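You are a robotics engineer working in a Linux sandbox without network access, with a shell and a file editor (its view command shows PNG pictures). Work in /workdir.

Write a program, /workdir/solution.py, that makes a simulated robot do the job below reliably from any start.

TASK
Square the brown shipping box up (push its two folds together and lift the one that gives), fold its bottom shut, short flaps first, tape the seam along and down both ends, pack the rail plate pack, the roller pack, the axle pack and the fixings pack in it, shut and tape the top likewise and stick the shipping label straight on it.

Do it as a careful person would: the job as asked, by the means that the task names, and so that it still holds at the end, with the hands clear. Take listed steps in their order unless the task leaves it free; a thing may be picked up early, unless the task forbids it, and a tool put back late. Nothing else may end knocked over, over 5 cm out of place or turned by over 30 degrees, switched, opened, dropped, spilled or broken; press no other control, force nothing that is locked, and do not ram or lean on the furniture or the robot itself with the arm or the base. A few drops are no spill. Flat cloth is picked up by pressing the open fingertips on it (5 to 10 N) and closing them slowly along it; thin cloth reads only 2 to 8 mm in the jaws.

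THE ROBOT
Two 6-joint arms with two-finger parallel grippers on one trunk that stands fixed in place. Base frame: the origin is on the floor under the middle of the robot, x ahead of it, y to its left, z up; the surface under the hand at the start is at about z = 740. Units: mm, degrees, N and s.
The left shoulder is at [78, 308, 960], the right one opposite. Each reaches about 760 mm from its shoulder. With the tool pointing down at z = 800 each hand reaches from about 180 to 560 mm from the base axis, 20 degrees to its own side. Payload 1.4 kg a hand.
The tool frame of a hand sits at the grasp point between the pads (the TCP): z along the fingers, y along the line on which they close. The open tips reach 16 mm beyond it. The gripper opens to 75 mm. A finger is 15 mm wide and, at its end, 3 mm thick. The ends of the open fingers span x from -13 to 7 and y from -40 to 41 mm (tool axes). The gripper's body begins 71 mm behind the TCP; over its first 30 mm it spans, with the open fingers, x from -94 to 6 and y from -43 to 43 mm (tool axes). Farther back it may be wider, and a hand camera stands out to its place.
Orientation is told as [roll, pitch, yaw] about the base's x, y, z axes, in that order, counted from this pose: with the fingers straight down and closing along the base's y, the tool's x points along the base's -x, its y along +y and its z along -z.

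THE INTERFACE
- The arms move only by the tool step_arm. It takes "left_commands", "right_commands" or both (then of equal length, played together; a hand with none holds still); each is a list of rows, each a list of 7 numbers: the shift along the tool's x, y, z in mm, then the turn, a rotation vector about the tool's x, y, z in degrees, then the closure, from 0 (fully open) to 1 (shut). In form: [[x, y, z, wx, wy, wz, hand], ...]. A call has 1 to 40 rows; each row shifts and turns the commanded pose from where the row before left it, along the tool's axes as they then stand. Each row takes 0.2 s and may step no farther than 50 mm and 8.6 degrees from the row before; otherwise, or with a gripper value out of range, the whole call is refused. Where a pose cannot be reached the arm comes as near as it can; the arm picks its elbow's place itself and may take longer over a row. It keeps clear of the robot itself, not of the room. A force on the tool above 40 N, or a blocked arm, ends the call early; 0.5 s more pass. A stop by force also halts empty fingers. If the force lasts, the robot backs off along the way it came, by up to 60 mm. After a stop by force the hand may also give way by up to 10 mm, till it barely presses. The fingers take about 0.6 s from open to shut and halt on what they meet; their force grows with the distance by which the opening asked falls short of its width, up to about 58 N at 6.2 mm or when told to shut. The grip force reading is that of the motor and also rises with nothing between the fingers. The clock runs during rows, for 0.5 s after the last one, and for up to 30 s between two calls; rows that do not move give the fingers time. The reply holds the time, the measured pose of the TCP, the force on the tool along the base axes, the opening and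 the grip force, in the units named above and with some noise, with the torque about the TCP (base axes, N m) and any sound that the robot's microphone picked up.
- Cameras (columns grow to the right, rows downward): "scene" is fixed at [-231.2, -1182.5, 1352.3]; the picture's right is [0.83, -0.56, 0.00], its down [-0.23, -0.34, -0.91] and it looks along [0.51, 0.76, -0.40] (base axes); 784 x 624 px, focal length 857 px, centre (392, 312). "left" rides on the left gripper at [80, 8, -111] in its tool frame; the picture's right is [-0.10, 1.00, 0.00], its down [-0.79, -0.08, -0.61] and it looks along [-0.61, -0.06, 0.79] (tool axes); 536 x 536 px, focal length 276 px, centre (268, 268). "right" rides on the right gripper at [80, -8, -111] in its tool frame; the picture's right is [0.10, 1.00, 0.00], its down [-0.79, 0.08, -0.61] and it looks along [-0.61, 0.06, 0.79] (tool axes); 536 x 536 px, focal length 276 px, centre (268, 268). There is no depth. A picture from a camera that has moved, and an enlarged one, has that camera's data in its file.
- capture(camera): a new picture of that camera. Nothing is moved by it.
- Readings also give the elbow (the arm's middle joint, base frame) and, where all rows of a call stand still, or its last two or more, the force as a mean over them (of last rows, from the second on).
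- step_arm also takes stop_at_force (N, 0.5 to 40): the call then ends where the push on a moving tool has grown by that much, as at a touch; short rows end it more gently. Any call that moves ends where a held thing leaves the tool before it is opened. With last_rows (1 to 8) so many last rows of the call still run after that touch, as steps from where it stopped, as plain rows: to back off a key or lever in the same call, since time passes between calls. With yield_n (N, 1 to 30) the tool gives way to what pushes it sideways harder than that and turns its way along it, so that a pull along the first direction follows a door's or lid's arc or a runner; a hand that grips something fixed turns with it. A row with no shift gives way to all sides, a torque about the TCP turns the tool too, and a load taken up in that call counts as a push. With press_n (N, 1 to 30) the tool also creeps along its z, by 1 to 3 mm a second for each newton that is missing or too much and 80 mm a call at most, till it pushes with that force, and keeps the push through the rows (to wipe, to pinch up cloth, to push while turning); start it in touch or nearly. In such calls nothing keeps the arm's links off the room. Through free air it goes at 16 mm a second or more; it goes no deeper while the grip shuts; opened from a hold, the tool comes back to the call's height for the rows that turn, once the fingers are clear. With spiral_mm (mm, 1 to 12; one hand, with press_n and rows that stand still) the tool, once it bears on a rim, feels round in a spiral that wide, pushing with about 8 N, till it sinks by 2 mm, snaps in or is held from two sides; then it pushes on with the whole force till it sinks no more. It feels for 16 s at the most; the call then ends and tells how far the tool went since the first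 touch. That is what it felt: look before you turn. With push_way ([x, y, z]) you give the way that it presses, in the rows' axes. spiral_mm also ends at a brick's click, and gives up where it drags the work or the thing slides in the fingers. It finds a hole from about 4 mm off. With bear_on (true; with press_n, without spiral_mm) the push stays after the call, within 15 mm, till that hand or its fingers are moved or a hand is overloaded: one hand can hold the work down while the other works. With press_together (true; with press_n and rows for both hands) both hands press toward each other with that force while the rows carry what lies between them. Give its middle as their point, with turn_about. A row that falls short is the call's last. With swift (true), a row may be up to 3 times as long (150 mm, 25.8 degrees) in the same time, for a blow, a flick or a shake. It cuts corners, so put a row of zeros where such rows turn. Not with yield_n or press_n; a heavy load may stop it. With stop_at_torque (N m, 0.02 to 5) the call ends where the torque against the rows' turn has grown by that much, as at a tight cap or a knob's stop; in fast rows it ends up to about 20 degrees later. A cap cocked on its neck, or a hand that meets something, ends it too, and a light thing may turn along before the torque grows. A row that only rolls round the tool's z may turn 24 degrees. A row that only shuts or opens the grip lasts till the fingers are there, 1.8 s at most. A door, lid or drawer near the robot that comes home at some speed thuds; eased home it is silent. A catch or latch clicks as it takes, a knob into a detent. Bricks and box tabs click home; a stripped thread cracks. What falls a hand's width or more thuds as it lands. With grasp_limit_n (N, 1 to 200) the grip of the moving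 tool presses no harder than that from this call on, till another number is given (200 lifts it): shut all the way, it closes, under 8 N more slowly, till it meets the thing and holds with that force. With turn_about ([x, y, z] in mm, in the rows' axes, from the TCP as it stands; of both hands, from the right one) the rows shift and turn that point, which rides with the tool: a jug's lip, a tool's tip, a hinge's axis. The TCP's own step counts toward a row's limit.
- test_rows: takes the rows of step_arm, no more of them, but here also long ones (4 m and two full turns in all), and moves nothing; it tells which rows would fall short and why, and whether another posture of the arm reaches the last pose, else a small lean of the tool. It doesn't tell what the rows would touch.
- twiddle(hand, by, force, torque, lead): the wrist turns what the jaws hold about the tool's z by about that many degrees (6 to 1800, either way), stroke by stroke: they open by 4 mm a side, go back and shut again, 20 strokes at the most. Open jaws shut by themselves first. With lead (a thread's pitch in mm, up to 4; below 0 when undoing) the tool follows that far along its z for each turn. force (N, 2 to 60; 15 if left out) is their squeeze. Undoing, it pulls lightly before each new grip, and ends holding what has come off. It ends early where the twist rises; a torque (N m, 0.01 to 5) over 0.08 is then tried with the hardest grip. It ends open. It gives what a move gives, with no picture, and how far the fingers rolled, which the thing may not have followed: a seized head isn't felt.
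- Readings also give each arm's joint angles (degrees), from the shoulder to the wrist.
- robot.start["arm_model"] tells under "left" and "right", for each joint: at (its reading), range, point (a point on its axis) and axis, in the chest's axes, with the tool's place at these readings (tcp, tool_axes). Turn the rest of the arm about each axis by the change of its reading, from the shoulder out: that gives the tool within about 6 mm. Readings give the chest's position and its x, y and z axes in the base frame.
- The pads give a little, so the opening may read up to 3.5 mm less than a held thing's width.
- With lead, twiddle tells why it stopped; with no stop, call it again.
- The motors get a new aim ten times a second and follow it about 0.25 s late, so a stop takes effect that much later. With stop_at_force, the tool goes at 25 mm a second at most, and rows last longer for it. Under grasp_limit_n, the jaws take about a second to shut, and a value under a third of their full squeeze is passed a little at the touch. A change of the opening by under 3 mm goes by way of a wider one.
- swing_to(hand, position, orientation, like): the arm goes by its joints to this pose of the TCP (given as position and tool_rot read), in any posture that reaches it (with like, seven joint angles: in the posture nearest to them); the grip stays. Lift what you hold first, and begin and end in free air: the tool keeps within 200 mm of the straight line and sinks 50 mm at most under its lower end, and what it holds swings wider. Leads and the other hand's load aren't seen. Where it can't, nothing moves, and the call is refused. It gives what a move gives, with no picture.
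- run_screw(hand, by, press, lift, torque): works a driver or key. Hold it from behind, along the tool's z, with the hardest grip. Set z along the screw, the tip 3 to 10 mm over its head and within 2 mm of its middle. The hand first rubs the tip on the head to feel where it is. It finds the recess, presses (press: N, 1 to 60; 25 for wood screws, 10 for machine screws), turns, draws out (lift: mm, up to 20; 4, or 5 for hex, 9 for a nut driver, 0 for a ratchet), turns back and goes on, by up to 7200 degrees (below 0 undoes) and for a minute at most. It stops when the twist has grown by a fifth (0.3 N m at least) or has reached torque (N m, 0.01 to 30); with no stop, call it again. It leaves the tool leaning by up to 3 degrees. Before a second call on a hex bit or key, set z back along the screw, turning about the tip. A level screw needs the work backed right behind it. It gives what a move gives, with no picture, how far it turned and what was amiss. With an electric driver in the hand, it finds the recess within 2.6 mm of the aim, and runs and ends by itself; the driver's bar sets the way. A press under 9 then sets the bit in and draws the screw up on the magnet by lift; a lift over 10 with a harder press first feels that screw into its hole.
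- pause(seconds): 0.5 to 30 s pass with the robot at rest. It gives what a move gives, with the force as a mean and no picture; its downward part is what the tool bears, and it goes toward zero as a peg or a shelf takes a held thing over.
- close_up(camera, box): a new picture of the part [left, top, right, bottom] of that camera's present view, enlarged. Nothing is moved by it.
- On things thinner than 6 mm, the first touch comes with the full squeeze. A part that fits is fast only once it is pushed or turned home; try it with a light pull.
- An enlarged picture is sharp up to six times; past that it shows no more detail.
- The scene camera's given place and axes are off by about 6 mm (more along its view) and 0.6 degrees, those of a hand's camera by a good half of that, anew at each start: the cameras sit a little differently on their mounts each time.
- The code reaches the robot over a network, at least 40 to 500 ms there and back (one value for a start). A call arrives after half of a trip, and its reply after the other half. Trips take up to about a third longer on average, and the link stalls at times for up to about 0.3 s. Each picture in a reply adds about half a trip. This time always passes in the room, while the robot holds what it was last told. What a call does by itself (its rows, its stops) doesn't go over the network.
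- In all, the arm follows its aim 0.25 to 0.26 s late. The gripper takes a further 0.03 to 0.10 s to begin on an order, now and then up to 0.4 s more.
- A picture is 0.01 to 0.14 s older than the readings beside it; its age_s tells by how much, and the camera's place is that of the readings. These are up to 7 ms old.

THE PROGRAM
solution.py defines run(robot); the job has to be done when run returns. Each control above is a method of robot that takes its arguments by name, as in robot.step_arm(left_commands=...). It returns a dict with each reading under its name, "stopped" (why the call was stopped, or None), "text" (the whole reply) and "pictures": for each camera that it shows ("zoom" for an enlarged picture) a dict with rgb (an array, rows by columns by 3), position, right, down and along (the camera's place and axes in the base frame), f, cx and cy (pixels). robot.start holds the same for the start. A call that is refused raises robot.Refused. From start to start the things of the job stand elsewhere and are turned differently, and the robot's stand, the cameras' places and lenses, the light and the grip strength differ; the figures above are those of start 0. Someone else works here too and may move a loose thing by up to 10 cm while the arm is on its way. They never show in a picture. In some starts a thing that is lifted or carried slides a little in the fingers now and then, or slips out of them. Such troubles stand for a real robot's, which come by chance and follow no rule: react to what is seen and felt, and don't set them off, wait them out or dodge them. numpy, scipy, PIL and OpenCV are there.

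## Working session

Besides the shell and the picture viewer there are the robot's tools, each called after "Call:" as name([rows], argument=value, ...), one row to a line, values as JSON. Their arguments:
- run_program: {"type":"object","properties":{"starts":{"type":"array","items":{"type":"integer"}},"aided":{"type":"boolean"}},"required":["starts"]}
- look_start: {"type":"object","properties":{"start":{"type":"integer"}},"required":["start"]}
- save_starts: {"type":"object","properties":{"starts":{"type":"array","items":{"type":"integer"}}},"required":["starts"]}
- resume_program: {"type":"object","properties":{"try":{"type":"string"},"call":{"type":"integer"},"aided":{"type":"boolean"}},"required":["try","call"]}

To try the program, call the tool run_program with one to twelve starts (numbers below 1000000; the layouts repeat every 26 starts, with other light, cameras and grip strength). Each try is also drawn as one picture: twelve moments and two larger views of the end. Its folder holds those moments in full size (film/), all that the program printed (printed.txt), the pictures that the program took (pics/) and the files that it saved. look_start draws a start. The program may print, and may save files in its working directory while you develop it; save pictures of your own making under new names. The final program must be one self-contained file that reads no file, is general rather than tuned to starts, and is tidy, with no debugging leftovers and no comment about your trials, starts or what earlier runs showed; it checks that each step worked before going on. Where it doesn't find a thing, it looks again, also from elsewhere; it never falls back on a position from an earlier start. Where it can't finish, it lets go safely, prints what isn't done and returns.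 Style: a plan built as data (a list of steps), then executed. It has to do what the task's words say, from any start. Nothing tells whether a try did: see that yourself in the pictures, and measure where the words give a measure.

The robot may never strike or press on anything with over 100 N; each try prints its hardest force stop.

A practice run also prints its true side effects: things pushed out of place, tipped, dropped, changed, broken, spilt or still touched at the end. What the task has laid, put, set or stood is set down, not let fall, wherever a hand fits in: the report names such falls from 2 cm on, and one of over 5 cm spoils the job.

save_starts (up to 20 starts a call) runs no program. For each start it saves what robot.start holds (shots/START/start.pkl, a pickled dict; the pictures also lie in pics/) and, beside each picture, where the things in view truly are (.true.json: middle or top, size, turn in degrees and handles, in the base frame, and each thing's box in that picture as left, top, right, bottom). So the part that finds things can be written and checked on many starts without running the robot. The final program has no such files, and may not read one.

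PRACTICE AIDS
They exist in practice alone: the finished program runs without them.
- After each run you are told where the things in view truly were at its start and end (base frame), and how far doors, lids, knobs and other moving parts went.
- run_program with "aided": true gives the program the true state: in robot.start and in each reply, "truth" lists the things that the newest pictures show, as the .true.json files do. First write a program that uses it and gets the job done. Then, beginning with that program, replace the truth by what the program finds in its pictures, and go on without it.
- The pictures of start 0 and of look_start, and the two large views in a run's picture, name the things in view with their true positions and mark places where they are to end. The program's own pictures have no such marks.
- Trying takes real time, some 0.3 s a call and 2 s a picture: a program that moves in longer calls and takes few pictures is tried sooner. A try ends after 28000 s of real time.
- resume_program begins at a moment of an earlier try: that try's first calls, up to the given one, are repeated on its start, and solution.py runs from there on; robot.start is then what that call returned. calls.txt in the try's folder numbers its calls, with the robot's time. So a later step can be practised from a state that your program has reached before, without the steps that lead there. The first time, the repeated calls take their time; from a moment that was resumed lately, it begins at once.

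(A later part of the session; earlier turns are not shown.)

Call:
run_program(starts=[71,90,64,60,59,63,93], aided=true)

```text
start 71: the program ran to its end; ended at 656 s after 336 calls; force stops 0; side effects: none; picture: runs/067_start71/film.png
truly, at the start (base frame, mm): brown shipping box middle [495.0, -165.0, 742.0], turned -90.0 degrees; rail plate pack middle [466.0, 56.0, 754.0], turned -139.0 degrees; brown shipping box inside top [450.0, -165.0, 828.0], turned -90.0 degrees; roller pack middle [584.0, 218.0, 755.0], turned 150.0 degrees; axle pack middle [428.0, 258.0, 751.0], turned 18.0 degrees; fixings pack middle [353.0, 27.0, 757.0], turned -92.0 degrees; shipping label middle [670.0, 70.0, 815.0], turned -90.0 degrees; brown shipping box left bottom flap middle [405.0, -130.0, 749.0], turned to 0.0 degrees (shut 90.0, open 0.0); brown shipping box front bottom flap middle [401.0, -165.0, 742.0], turned to 0.0 degrees (shut 90.0, open 0.0); brown shipping box left wall middle [495.0, -130.0, 749.0], turned to 2.0 degrees (shut 90.0, open 0.0); brown shipping box back bottom flap middle [401.0, -335.0, 752.0], turned to 0.0 degrees (shut 90.0, open 0.0); brown shipping box right bottom flap middle [405.0, -370.0, 745.0], turned to -0.0 degrees (shut 90.0, open 0.0); brown shipping box back wall middle [495.0, -335.0, 752.0], turned to 178.0 degrees (shut 90.0, open 0.0); brown shipping box left top flap middle [585.0, -130.0, 749.0], turned to 0.0 degrees (shut 90.0, open 0.0); brown shipping box front top flap middle [589.0, -165.0, 742.0], turned to 0.0 degrees (shut 90.0, open 0.0); brown shipping box right wall middle [495.0, -370.0, 745.0], turned to 2.0 degrees (shut 90.0, open 0.0)
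truly, at the end (base frame, mm): brown shipping box middle [349.0, -184.0, 876.0], turned -52.0 degrees; rail plate pack middle [419.0, 378.0, 754.0], turned -168.0 degrees; roller pack middle [584.0, 218.0, 755.0], turned 150.0 degrees; axle pack middle [428.0, 258.0, 751.0], turned 18.0 degrees; fixings pack middle [545.0, 391.0, 757.0], turned 11.0 degrees; shipping label middle [670.0, 70.0, 815.0], turned -90.0 degrees; brown shipping box back wall middle [489.0, -81.0, 876.0], turned to 92.2 degrees (shut 90.0, open 0.0); brown shipping box front bottom flap middle [376.0, -162.0, 953.0], turned to 53.4 degrees (shut 90.0, open 0.0); brown shipping box back bottom flap middle [462.0, -102.0, 953.0], turned to 53.2 degrees (shut 90.0, open 0.0); brown shipping box left bottom flap middle [369.0, -72.0, 921.0], turned to 93.3 degrees (shut 90.0, open 0.0); brown shipping box back top flap middle [487.0, -82.0, 783.0], turned to 2.0 degrees (shut 90.0, open 0.0); brown shipping box right bottom flap middle [469.0, -193.0, 922.0], turned to 91.9 degrees (shut 90.0, open 0.0); brown shipping box left wall middle [343.0, -37.0, 876.0], turned to 87.8 degrees (shut 90.0, open 0.0); brown shipping box right wall middle [494.0, -228.0, 876.0], turned to 87.8 degrees (shut 90.0, open 0.0); brown shipping box left top flap middle [344.0, -37.0, 787.0], turned to 1.0 degrees (shut 90.0, open 0.0); brown shipping box front top flap middle [349.0, -184.0, 783.0], turned to 0.0 degrees (shut 90.0, open 0.0)
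truly, parts that move: brown shipping box left bottom flap turns from 90 (shut) to 0 (open) degrees: 0 at the start, 0 to 153.3 on the way, 93.3 at the end; brown shipping box front bottom flap turns from 90 (shut) to 0 (open) degrees: 0 at the start, -1.5 to 90.4 on the way, 53.4 at the end; brown shipping box left wall turns from 90 (shut) to 0 (open) degrees: 2 at the start, 2 to 134.1 on the way, 87.8 at the end; brown shipping box back bottom flap turns from 90 (shut) to 0 (open) degrees: 0 at the start, -1.5 to 90.3 on the way, 53.2 at the end; brown shipping box right bottom flap turns from 90 (shut) to 0 (open) degrees: -0 at the start, -0.1 to 151.2 on the way, 91.9 at the end; brown shipping box back wall turns from 90 (shut) to 0 (open) degrees: 178 at the start, 45.9 to 178 on the way, 92.2 at the end; brown shipping box left top flap turns from 90 (shut) to 0 (open) degrees: 0 at the start, 0 to 8.7 on the way, 1 at the end; brown shipping box front top flap turns from 90 (shut) to 0 (open) degrees: 0 at the start, -0.5 to 0.6 on the way, 0 at the end

start 90: the program ran to its end; ended at 1248 s after 409 calls; force stops 0; side effects: order front bottom is still touched; picture: runs/067_start90/film.png
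truly, at the start (base frame, mm): rail plate pack middle [352.0, 151.0, 754.0], turned -126.0 degrees; brown shipping box inside top [408.0, -290.0, 828.0], turned -84.0 degrees; roller pack middle [374.0, -76.0, 755.0], turned -114.0 degrees; axle pack middle [467.0, 166.0, 751.0], turned 61.0 degrees; fixings pack middle [565.0, 219.0, 757.0], turned 138.0 degrees; shipping label middle [509.0, 27.0, 815.0], turned -92.0 degrees; brown shipping box left bottom flap middle [359.0, -260.0, 749.0], turned to 0.0 degrees (shut 90.0, open 0.0); brown shipping box front bottom flap middle [359.0, -295.0, 742.0], turned to 0.0 degrees (shut 90.0, open 0.0); brown shipping box left wall middle [449.0, -251.0, 749.0], turned to 2.0 degrees (shut 90.0, open 0.0); brown shipping box left top flap middle [538.0, -242.0, 749.0], turned to 0.0 degrees (shut 90.0, open 0.0); brown shipping box back bottom flap middle [376.0, -464.0, 752.0], turned to 0.0 degrees (shut 90.0, open 0.0); brown shipping box front top flap middle [546.0, -276.0, 742.0], turned to 0.0 degrees (shut 90.0, open 0.0); brown shipping box back wall middle [470.0, -455.0, 752.0], turned to 178.0 degrees (shut 90.0, open 0.0); brown shipping box right bottom flap middle [384.0, -499.0, 745.0], turned to -0.0 degrees (shut 90.0, open 0.0); brown shipping box right wall middle [473.0, -490.0, 745.0], turned to 2.0 degrees (shut 90.0, open 0.0); brown shipping box back top flap middle [563.0, -445.0, 752.0], turned to 0.0 degrees (shut 90.0, open 0.0)
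truly, at the end (base frame, mm): brown shipping box middle [291.0, -9.0, 800.0], turned -80.0 degrees; rail plate pack middle [394.0, 335.0, 754.0], turned -174.0 degrees; brown shipping box inside top [285.0, -17.0, 897.0], turned -80.0 degrees; roller pack middle [394.0, 266.0, 755.0], turned -7.0 degrees; axle pack middle [519.0, 349.0, 751.0], turned 6.0 degrees; fixings pack middle [565.0, 219.0, 757.0], turned 138.0 degrees; shipping label middle [509.0, 27.0, 815.0], turned -92.0 degrees; brown shipping box right bottom flap middle [266.0, -175.0, 898.0], turned to 0.4 degrees (shut 90.0, open 0.0); brown shipping box left bottom flap middle [227.0, 64.0, 917.0], turned to 0.7 degrees (shut 90.0, open 0.0); brown shipping box left wall middle [308.0, 80.0, 882.0], turned to 68.5 degrees (shut 90.0, open 0.0); brown shipping box right wall middle [348.0, -159.0, 863.0], turned to 68.5 degrees (shut 90.0, open 0.0); brown shipping box left top flap middle [389.0, 97.0, 847.0], turned to -0.1 degrees (shut 90.0, open 0.0); brown shipping box back bottom flap middle [280.0, -87.0, 981.0], turned to 0.5 degrees (shut 90.0, open 0.0); brown shipping box back wall middle [365.0, -70.0, 944.0], turned to 111.5 degrees (shut 90.0, open 0.0); brown shipping box back top flap middle [450.0, -53.0, 908.0], turned to 0.1 degrees (shut 90.0, open 0.0); brown shipping box right top flap middle [429.0, -143.0, 828.0], turned to -0.0 degrees (shut 90.0, open 0.0)
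truly, parts that move: brown shipping box left bottom flap turns from 90 (shut) to 0 (open) degrees: 0 at the start, 0 to 1.4 on the way, 0.7 at the end; brown shipping box front bottom flap turns from 90 (shut) to 0 (open) degrees: 0 at the start, 0 to 1.5 on the way, 0.9 at the end; brown shipping box left wall turns from 90 (shut) to 0 (open) degrees: 2 at the start, 2 to 112.4 on the way, 68.5 at the end; brown shipping box left top flap turns from 90 (shut) to 0 (open) degrees: 0 at the start, -0.3 to 1.3 on the way, -0.1 at the end; brown shipping box back bottom flap turns from 90 (shut) to 0 (open) degrees: 0 at the start, 0 to 1 on the way, 0.5 at the end; brown shipping box front top flap turns from 90 (shut) to 0 (open) degrees: 0 at the start, -0.7 to 5.4 on the way, 2.2 at the end; brown shipping box back wall turns from 90 (shut) to 0 (open) degrees: 178 at the start, 47 to 178 on the way, 111.5 at the end; brown shipping box right bottom flap turns from 90 (shut) to 0 (open) degrees: -0 at the start, -0 to 1.3 on the way, 0.4 at the end

start 64: the program ran to its end; ended at 1210 s after 397 calls; force stops 0; side effects: none; picture: runs/067_start64/film.png
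truly, at the start (base frame, mm): rail plate pack middle [352.0, 151.0, 754.0], turned -126.0 degrees; brown shipping box inside top [408.0, -290.0, 828.0], turned -84.0 degrees; roller pack middle [374.0, -76.0, 755.0], turned -114.0 degrees; axle pack middle [467.0, 166.0, 751.0], turned 61.0 degrees; fixings pack middle [565.0, 219.0, 757.0], turned 138.0 degrees; shipping label middle [509.0, 27.0, 815.0], turned -92.0 degrees; brown shipping box left bottom flap middle [359.0, -260.0, 749.0], turned to 0.0 degrees (shut 90.0, open 0.0); brown shipping box front bottom flap middle [359.0, -295.0, 742.0], turned to 0.0 degrees (shut 90.0, open 0.0); brown shipping box left wall middle [449.0, -251.0, 749.0], turned to 2.0 degrees (shut 90.0, open 0.0); brown shipping box left top flap middle [538.0, -242.0, 749.0], turned to 0.0 degrees (shut 90.0, open 0.0); brown shipping box back bottom flap middle [376.0, -464.0, 752.0], turned to 0.0 degrees (shut 90.0, open 0.0); brown shipping box back wall middle [470.0, -455.0, 752.0], turned to 178.0 degrees (shut 90.0, open 0.0); brown shipping box right bottom flap middle [384.0, -499.0, 745.0], turned to -0.0 degrees (shut 90.0, open 0.0); label feeder middle [535.0, 26.0, 777.0], turned -92.0 degrees; brown shipping box right wall middle [473.0, -490.0, 745.0], turned to 2.0 degrees (shut 90.0, open 0.0); brown shipping box back top flap middle [563.0, -445.0, 752.0], turned to 0.0 degrees (shut 90.0, open 0.0)
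truly, at the end (base frame, mm): brown shipping box middle [287.0, -17.0, 861.0], turned -88.0 degrees; rail plate pack middle [394.0, 337.0, 754.0], turned -174.0 degrees; roller pack middle [394.0, 266.0, 755.0], turned -6.0 degrees; axle pack middle [520.0, 350.0, 751.0], turned 6.0 degrees; fixings pack middle [565.0, 219.0, 757.0], turned 138.0 degrees; shipping label middle [509.0, 27.0, 815.0], turned -92.0 degrees; brown shipping box left bottom flap middle [321.0, 99.0, 980.0], turned to -0.5 degrees (shut 90.0, open 0.0); brown shipping box left wall middle [361.0, 100.0, 900.0], turned to 84.9 degrees (shut 90.0, open 0.0); brown shipping box right bottom flap middle [328.0, -145.0, 980.0], turned to -0.3 degrees (shut 90.0, open 0.0); brown shipping box back bottom flap middle [400.0, -29.0, 1022.0], turned to 1.2 degrees (shut 90.0, open 0.0); brown shipping box right wall middle [368.0, -144.0, 900.0], turned to 84.9 degrees (shut 90.0, open 0.0); brown shipping box front bottom flap middle [246.0, -18.0, 946.0], turned to 1.0 degrees (shut 90.0, open 0.0); brown shipping box back wall middle [442.0, -27.0, 938.0], turned to 95.1 degrees (shut 90.0, open 0.0); brown shipping box left top flap middle [401.0, 100.0, 819.0], turned to 1.8 degrees (shut 90.0, open 0.0); brown shipping box right top flap middle [408.0, -142.0, 819.0], turned to 1.0 degrees (shut 90.0, open 0.0); brown shipping box back top flap middle [485.0, -26.0, 854.0], turned to -1.0 degrees (shut 90.0, open 0.0)
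truly, parts that move: brown shipping box left bottom flap turns from 90 (shut) to 0 (open) degrees: 0 at the start, -0.6 to 0 on the way, -0.5 at the end; brown shipping box front bottom flap turns from 90 (shut) to 0 (open) degrees: 0 at the start, 0 to 1 on the way, 1 at the end; brown shipping box left wall turns from 90 (shut) to 0 (open) degrees: 2 at the start, 2 to 135 on the way, 84.9 at the end; brown shipping box left top flap turns from 90 (shut) to 0 (open) degrees: 0 at the start, 0 to 8.3 on the way, 1.8 at the end; brown shipping box back bottom flap turns from 90 (shut) to 0 (open) degrees: 0 at the start, 0 to 1.3 on the way, 1.2 at the end; brown shipping box back wall turns from 90 (shut) to 0 (open) degrees: 178 at the start, 45 to 178 on the way, 95.1 at the end; brown shipping box right bottom flap turns from 90 (shut) to 0 (open) degrees: -0 at the start, -0.3 to 0.6 on the way, -0.3 at the end; brown shipping box right wall turns from 90 (shut) to 0 (open) degrees: 2 at the start, 2 to 135 on the way, 84.9 at the end

start 60: the program ran to its end; ended at 835 s after 355 calls; force stops 1, the hardest at 40 N; side effects: none; picture: runs/067_start60/film.png
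truly, at the start (base frame, mm): rail plate pack middle [313.0, 127.0, 754.0], turned 159.0 degrees; brown shipping box inside top [360.0, -248.0, 828.0], turned -83.0 degrees; roller pack middle [460.0, 74.0, 755.0], turned -85.0 degrees; axle pack middle [342.0, -18.0, 751.0], turned 143.0 degrees; fixings pack middle [447.0, 243.0, 757.0], turned 100.0 degrees; shipping label middle [559.0, 5.0, 815.0], turned -98.0 degrees; brown shipping box left bottom flap middle [311.0, -218.0, 749.0], turned to 0.0 degrees (shut 90.0, open 0.0); brown shipping box front bottom flap middle [311.0, -254.0, 742.0], turned to 0.0 degrees (shut 90.0, open 0.0); brown shipping box left wall middle [400.0, -208.0, 749.0], turned to 2.0 degrees (shut 90.0, open 0.0); brown shipping box left top flap middle [490.0, -198.0, 749.0], turned to 0.0 degrees (shut 90.0, open 0.0); brown shipping box back bottom flap middle [330.0, -422.0, 752.0], turned to 0.0 degrees (shut 90.0, open 0.0); brown shipping box front top flap middle [498.0, -232.0, 742.0], turned to 0.0 degrees (shut 90.0, open 0.0); brown shipping box back wall middle [424.0, -412.0, 752.0], turned to 178.0 degrees (shut 90.0, open 0.0); brown shipping box right bottom flap middle [338.0, -457.0, 745.0], turned to -0.0 degrees (shut 90.0, open 0.0); brown shipping box right wall middle [428.0, -447.0, 745.0], turned to 2.0 degrees (shut 90.0, open 0.0); brown shipping box back top flap middle [517.0, -401.0, 752.0], turned to 0.0 degrees (shut 90.0, open 0.0)
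truly, at the end (base frame, mm): brown shipping box middle [338.0, -174.0, 876.0], turned -56.0 degrees; rail plate pack middle [376.0, 348.0, 754.0], turned -171.0 degrees; roller pack middle [345.0, 263.0, 755.0], turned -8.0 degrees; axle pack middle [500.0, 348.0, 751.0], turned -174.0 degrees; fixings pack middle [447.0, 243.0, 757.0], turned 100.0 degrees; brown shipping box back wall middle [485.0, -82.0, 876.0], turned to 92.3 degrees (shut 90.0, open 0.0); brown shipping box back bottom flap middle [456.0, -101.0, 953.0], turned to 53.2 degrees (shut 90.0, open 0.0); brown shipping box front bottom flap middle [366.0, -154.0, 953.0], turned to 53.5 degrees (shut 90.0, open 0.0); brown shipping box left bottom flap middle [366.0, -63.0, 921.0], turned to 93.3 degrees (shut 90.0, open 0.0); brown shipping box left wall middle [343.0, -27.0, 876.0], turned to 87.7 degrees (shut 90.0, open 0.0); brown shipping box right bottom flap middle [457.0, -192.0, 921.0], turned to 93.1 degrees (shut 90.0, open 0.0); label feeder middle [585.0, 1.0, 777.0], turned -98.0 degrees; brown shipping box right wall middle [480.0, -229.0, 876.0], turned to 87.7 degrees (shut 90.0, open 0.0); brown shipping box left top flap middle [343.0, -27.0, 787.0], turned to 0.0 degrees (shut 90.0, open 0.0); brown shipping box front top flap middle [337.0, -174.0, 783.0], turned to -0.9 degrees (shut 90.0, open 0.0); brown shipping box right top flap middle [479.0, -229.0, 787.0], turned to -0.0 degrees (shut 90.0, open 0.0)
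truly, parts that move: brown shipping box left bottom flap turns from 90 (shut) to 0 (open) degrees: 0 at the start, 0 to 153.3 on the way, 93.3 at the end; brown shipping box front bottom flap turns from 90 (shut) to 0 (open) degrees: 0 at the start, -1.5 to 90.5 on the way, 53.5 at the end; brown shipping box left wall turns from 90 (shut) to 0 (open) degrees: 2 at the start, 2 to 132.7 on the way, 87.7 at the end; brown shipping box left top flap turns from 90 (shut) to 0 (open) degrees: 0 at the start, 0 to 0.1 on the way, 0 at the end; brown shipping box back bottom flap turns from 90 (shut) to 0 (open) degrees: 0 at the start, -1.5 to 90.3 on the way, 53.2 at the end; brown shipping box front top flap turns from 90 (shut) to 0 (open) degrees: 0 at the start, -5 to 1.2 on the way, -0.9 at the end; brown shipping box back wall turns from 90 (shut) to 0 (open) degrees: 178 at the start, 47.3 to 178 on the way, 92.3 at the end; brown shipping box right bottom flap turns from 90 (shut) to 0 (open) degrees: -0 at the start, -0 to 153.1 on the way, 93.1 at the end

start 59: the program ran to its end; ended at 467 s after 201 calls; force stops 0; side effects: none; picture: runs/067_start59/film.png
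truly, at the start (base frame, mm): rail plate pack middle [393.0, 31.0, 754.0], turned 88.0 degrees; brown shipping box inside top [322.0, -236.0, 828.0], turned -69.0 degrees; roller pack middle [429.0, 211.0, 755.0], turned -3.0 degrees; axle pack middle [494.0, -21.0, 751.0], turned 89.0 degrees; fixings pack middle [303.0, 26.0, 757.0], turned 63.0 degrees; shipping label middle [566.0, 98.0, 815.0], turned -91.0 degrees; brown shipping box left bottom flap middle [268.0, -219.0, 749.0], turned to 0.0 degrees (shut 90.0, open 0.0); brown shipping box left wall middle [352.0, -187.0, 749.0], turned to 2.0 degrees (shut 90.0, open 0.0); brown shipping box front bottom flap middle [276.0, -253.0, 742.0], turned to 0.0 degrees (shut 90.0, open 0.0); brown shipping box left top flap middle [436.0, -156.0, 749.0], turned to 0.0 degrees (shut 90.0, open 0.0); brown shipping box front top flap middle [452.0, -187.0, 742.0], turned to 0.0 degrees (shut 90.0, open 0.0); brown shipping box back bottom flap middle [336.0, -412.0, 752.0], turned to 0.0 degrees (shut 90.0, open 0.0); brown shipping box back wall middle [424.0, -379.0, 752.0], turned to 178.0 degrees (shut 90.0, open 0.0); brown shipping box right bottom flap middle [352.0, -444.0, 745.0], turned to -0.0 degrees (shut 90.0, open 0.0); brown shipping box back top flap middle [512.0, -346.0, 752.0], turned to 0.0 degrees (shut 90.0, open 0.0); brown shipping box right wall middle [436.0, -412.0, 745.0], turned to 2.0 degrees (shut 90.0, open 0.0)
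truly, at the end (base frame, mm): brown shipping box middle [324.0, -186.0, 876.0], turned -54.0 degrees; rail plate pack middle [375.0, 352.0, 754.0], turned -171.0 degrees; roller pack middle [429.0, 211.0, 755.0], turned -3.0 degrees; axle pack middle [389.0, 282.0, 751.0], turned 176.0 degrees; fixings pack middle [500.0, 351.0, 757.0], turned -173.0 degrees; shipping label middle [566.0, 98.0, 815.0], turned -91.0 degrees; brown shipping box back wall middle [468.0, -89.0, 876.0], turned to 92.3 degrees (shut 90.0, open 0.0); brown shipping box front bottom flap middle [352.0, -165.0, 953.0], turned to 53.4 degrees (shut 90.0, open 0.0); brown shipping box back bottom flap middle [440.0, -109.0, 953.0], turned to 53.3 degrees (shut 90.0, open 0.0); brown shipping box left bottom flap middle [348.0, -75.0, 921.0], turned to 93.5 degrees (shut 90.0, open 0.0); brown shipping box right bottom flap middle [443.0, -200.0, 921.0], turned to 93.5 degrees (shut 90.0, open 0.0); brown shipping box left wall middle [324.0, -39.0, 876.0], turned to 87.7 degrees (shut 90.0, open 0.0); brown shipping box right wall middle [467.0, -236.0, 876.0], turned to 87.7 degrees (shut 90.0, open 0.0); brown shipping box left top flap middle [324.0, -39.0, 787.0], turned to 0.0 degrees (shut 90.0, open 0.0); brown shipping box front top flap middle [323.0, -186.0, 783.0], turned to -0.9 degrees (shut 90.0, open 0.0); brown shipping box right top flap middle [467.0, -236.0, 787.0], turned to 0.2 degrees (shut 90.0, open 0.0)
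truly, parts that move: brown shipping box left bottom flap turns from 90 (shut) to 0 (open) degrees: 0 at the start, 0 to 153.6 on the way, 93.5 at the end; brown shipping box left wall turns from 90 (shut) to 0 (open) degrees: 2 at the start, 2 to 133.7 on the way, 87.7 at the end; brown shipping box front bottom flap turns from 90 (shut) to 0 (open) degrees: 0 at the start, -1.5 to 90.4 on the way, 53.4 at the end; brown shipping box left top flap turns from 90 (shut) to 0 (open) degrees: 0 at the start, 0 to 0.1 on the way, 0 at the end; brown shipping box front top flap turns from 90 (shut) to 0 (open) degrees: 0 at the start, -2.7 to 1.3 on the way, -0.9 at the end; brown shipping box back bottom flap turns from 90 (shut) to 0 (open) degrees: 0 at the start, -1.5 to 90.4 on the way, 53.3 at the end; brown shipping box back wall turns from 90 (shut) to 0 (open) degrees: 178 at the start, 46.3 to 178 on the way, 92.3 at the end; brown shipping box right bottom flap turns from 90 (shut) to 0 (open) degrees: -0 at the start, -0 to 153.7 on the way, 93.5 at the end

start 63: the program ran to its end; ended at 418 s after 165 calls; force stops 0; side effects: none; picture: runs/067_start63/film.png
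truly, at the start (base frame, mm): brown shipping box middle [517.0, -124.0, 742.0], turned -94.0 degrees; rail plate pack middle [622.0, 241.0, 754.0], turned 12.0 degrees; brown shipping box inside top [472.0, -122.0, 828.0], turned -94.0 degrees; roller pack middle [427.0, 121.0, 755.0], turned -127.0 degrees; axle pack middle [571.0, 65.0, 751.0], turned 122.0 degrees; fixings pack middle [465.0, 229.0, 757.0], turned 130.0 degrees; shipping label middle [728.0, 0.0, 815.0], turned -64.0 degrees; brown shipping box left bottom flap middle [429.0, -84.0, 749.0], turned to 0.0 degrees (shut 90.0, open 0.0); brown shipping box front bottom flap middle [423.0, -119.0, 742.0], turned to 0.0 degrees (shut 90.0, open 0.0); brown shipping box back bottom flap middle [413.0, -288.0, 752.0], turned to 0.0 degrees (shut 90.0, open 0.0); brown shipping box left wall middle [519.0, -89.0, 749.0], turned to 2.0 degrees (shut 90.0, open 0.0); brown shipping box right bottom flap middle [414.0, -323.0, 745.0], turned to -0.0 degrees (shut 90.0, open 0.0); brown shipping box back wall middle [506.0, -294.0, 752.0], turned to 178.0 degrees (shut 90.0, open 0.0); brown shipping box right wall middle [504.0, -329.0, 745.0], turned to 2.0 degrees (shut 90.0, open 0.0); brown shipping box left top flap middle [609.0, -95.0, 749.0], turned to 0.0 degrees (shut 90.0, open 0.0); brown shipping box front top flap middle [610.0, -130.0, 742.0], turned to 0.0 degrees (shut 90.0, open 0.0)
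truly, at the end (base frame, mm): brown shipping box middle [422.0, -203.0, 876.0], turned -51.0 degrees; rail plate pack middle [622.0, 241.0, 754.0], turned 12.0 degrees; roller pack middle [422.0, 388.0, 755.0], turned -166.0 degrees; axle pack middle [423.0, 303.0, 751.0], turned -179.0 degrees; fixings pack middle [465.0, 229.0, 757.0], turned 130.0 degrees; shipping label middle [728.0, 0.0, 815.0], turned -64.0 degrees; brown shipping box back bottom flap middle [533.0, -121.0, 953.0], turned to 53.3 degrees (shut 90.0, open 0.0); brown shipping box back wall middle [560.0, -99.0, 876.0], turned to 92.3 degrees (shut 90.0, open 0.0); brown shipping box front bottom flap middle [449.0, -181.0, 953.0], turned to 53.4 degrees (shut 90.0, open 0.0); brown shipping box left bottom flap middle [440.0, -91.0, 921.0], turned to 92.7 degrees (shut 90.0, open 0.0); brown shipping box right bottom flap middle [542.0, -211.0, 922.0], turned to 91.1 degrees (shut 90.0, open 0.0); brown shipping box left wall middle [414.0, -57.0, 876.0], turned to 87.7 degrees (shut 90.0, open 0.0); brown shipping box right wall middle [568.0, -245.0, 876.0], turned to 87.7 degrees (shut 90.0, open 0.0); brown shipping box left top flap middle [414.0, -57.0, 787.0], turned to 0.6 degrees (shut 90.0, open 0.0); brown shipping box front top flap middle [421.0, -204.0, 783.0], turned to -0.8 degrees (shut 90.0, open 0.0); brown shipping box right top flap middle [568.0, -245.0, 787.0], turned to 0.0 degrees (shut 90.0, open 0.0)
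truly, parts that move: brown shipping box left bottom flap turns from 90 (shut) to 0 (open) degrees: 0 at the start, 0 to 152.4 on the way, 92.7 at the end; brown shipping box front bottom flap turns from 90 (shut) to 0 (open) degrees: 0 at the start, 0 to 90.3 on the way, 53.4 at the end; brown shipping box back bottom flap turns from 90 (shut) to 0 (open) degrees: 0 at the start, 0 to 90.3 on the way, 53.3 at the end; brown shipping box left wall turns from 90 (shut) to 0 (open) degrees: 2 at the start, 2 to 134.4 on the way, 87.7 at the end; brown shipping box right bottom flap turns from 90 (shut) to 0 (open) degrees: -0 at the start, -0 to 150 on the way, 91.1 at the end; brown shipping box back wall turns from 90 (shut) to 0 (open) degrees: 178 at the start, 45.6 to 178 on the way, 92.3 at the end; brown shipping box right wall turns from 90 (shut) to 0 (open) degrees: 2 at the start, 2 to 134.4 on the way, 87.7 at the end; brown shipping box left top flap turns from 90 (shut) to 0 (open) degrees: 0 at the start, 0 to 0.7 on the way, 0.6 at the end

start 93: the program ran to its end; ended at 428 s after 144 calls; force stops 0; side effects: none; picture: runs/067_start93/film.png
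truly, at the start (base frame, mm): rail plate pack middle [569.0, 78.0, 754.0], turned 4.0 degrees; brown shipping box inside top [478.0, -85.0, 828.0], turned -96.0 degrees; roller pack middle [471.0, 159.0, 755.0], turned -2.0 degrees; axle pack middle [487.0, 263.0, 751.0], turned 147.0 degrees; fixings pack middle [581.0, 176.0, 757.0], turned 175.0 degrees; shipping label middle [743.0, 169.0, 815.0], turned -89.0 degrees; brown shipping box front bottom flap middle [429.0, -79.0, 742.0], turned to 0.0 degrees (shut 90.0, open 0.0); brown shipping box left bottom flap middle [437.0, -45.0, 749.0], turned to 0.0 degrees (shut 90.0, open 0.0); brown shipping box back bottom flap middle [410.0, -248.0, 752.0], turned to 0.0 degrees (shut 90.0, open 0.0); brown shipping box right bottom flap middle [410.0, -283.0, 745.0], turned to -0.0 degrees (shut 90.0, open 0.0); brown shipping box left wall middle [526.0, -55.0, 749.0], turned to 2.0 degrees (shut 90.0, open 0.0); brown shipping box back wall middle [503.0, -258.0, 752.0], turned to 178.0 degrees (shut 90.0, open 0.0); brown shipping box right wall middle [499.0, -294.0, 745.0], turned to 2.0 degrees (shut 90.0, open 0.0); brown shipping box left top flap middle [616.0, -65.0, 749.0], turned to 0.0 degrees (shut 90.0, open 0.0); brown shipping box front top flap middle [615.0, -100.0, 742.0], turned to 0.0 degrees (shut 90.0, open 0.0); brown shipping box back top flap middle [597.0, -269.0, 752.0], turned to 0.0 degrees (shut 90.0, open 0.0)
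truly, at the end (base frame, mm): brown shipping box middle [421.0, -176.0, 876.0], turned -55.0 degrees; rail plate pack middle [461.0, 391.0, 754.0], turned 12.0 degrees; roller pack middle [471.0, 159.0, 755.0], turned -2.0 degrees; axle pack middle [487.0, 263.0, 751.0], turned 147.0 degrees; fixings pack middle [581.0, 176.0, 757.0], turned 175.0 degrees; shipping label middle [743.0, 169.0, 815.0], turned -89.0 degrees; brown shipping box back wall middle [567.0, -81.0, 876.0], turned to 92.2 degrees (shut 90.0, open 0.0); brown shipping box front bottom flap middle [450.0, -156.0, 953.0], turned to 53.4 degrees (shut 90.0, open 0.0); brown shipping box back bottom flap middle [538.0, -101.0, 953.0], turned to 53.3 degrees (shut 90.0, open 0.0); brown shipping box left bottom flap middle [447.0, -65.0, 921.0], turned to 93.1 degrees (shut 90.0, open 0.0); brown shipping box back top flap middle [566.0, -82.0, 783.0], turned to 1.5 degrees (shut 90.0, open 0.0); brown shipping box left wall middle [424.0, -29.0, 876.0], turned to 87.8 degrees (shut 90.0, open 0.0); brown shipping box right bottom flap middle [541.0, -192.0, 922.0], turned to 91.9 degrees (shut 90.0, open 0.0); brown shipping box right wall middle [565.0, -228.0, 876.0], turned to 87.8 degrees (shut 90.0, open 0.0); brown shipping box left top flap middle [424.0, -29.0, 787.0], turned to -0.0 degrees (shut 90.0, open 0.0); brown shipping box front top flap middle [421.0, -177.0, 783.0], turned to -1.4 degrees (shut 90.0, open 0.0)
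truly, parts that move: brown shipping box front bottom flap turns from 90 (shut) to 0 (open) degrees: 0 at the start, 0 to 90.3 on the way, 53.4 at the end; brown shipping box left bottom flap turns from 90 (shut) to 0 (open) degrees: 0 at the start, 0 to 153.1 on the way, 93.1 at the end; brown shipping box back bottom flap turns from 90 (shut) to 0 (open) degrees: 0 at the start, 0 to 90.3 on the way, 53.3 at the end; brown shipping box right bottom flap turns from 90 (shut) to 0 (open) degrees: -0 at the start, -0 to 151.4 on the way, 91.9 at the end; brown shipping box left wall turns from 90 (shut) to 0 (open) degrees: 2 at the start, 2 to 135 on the way, 87.8 at the end; brown shipping box back wall turns from 90 (shut) to 0 (open) degrees: 178 at the start, 45 to 178 on the way, 92.2 at the end; brown shipping box right wall turns from 90 (shut) to 0 (open) degrees: 2 at the start, 2 to 135 on the way, 87.8 at the end; brown shipping box left top flap turns from 90 (shut) to 0 (open) degrees: 0 at the start, 0 to 0 on the way, -0 at the end
```

```bash
cd /workdir && ls && ls runs | tail -20
```

```text
__pycache__
dev
pics
runs
shots
solution.py
src
src_old
src_v1
src_v2
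src_v3
src_v4
src_v5
src_v6
src_v7
src_v8
start0
tmp
065_start4
066_start17
066_start2
066_start59
066_start60
066_start61
066_start62
066_start63
066_start65
066_start66
066_start68
066_start71
066_start74
067_start59
067_start60
067_start63
067_start64
067_start71
067_start90
067_start93
```

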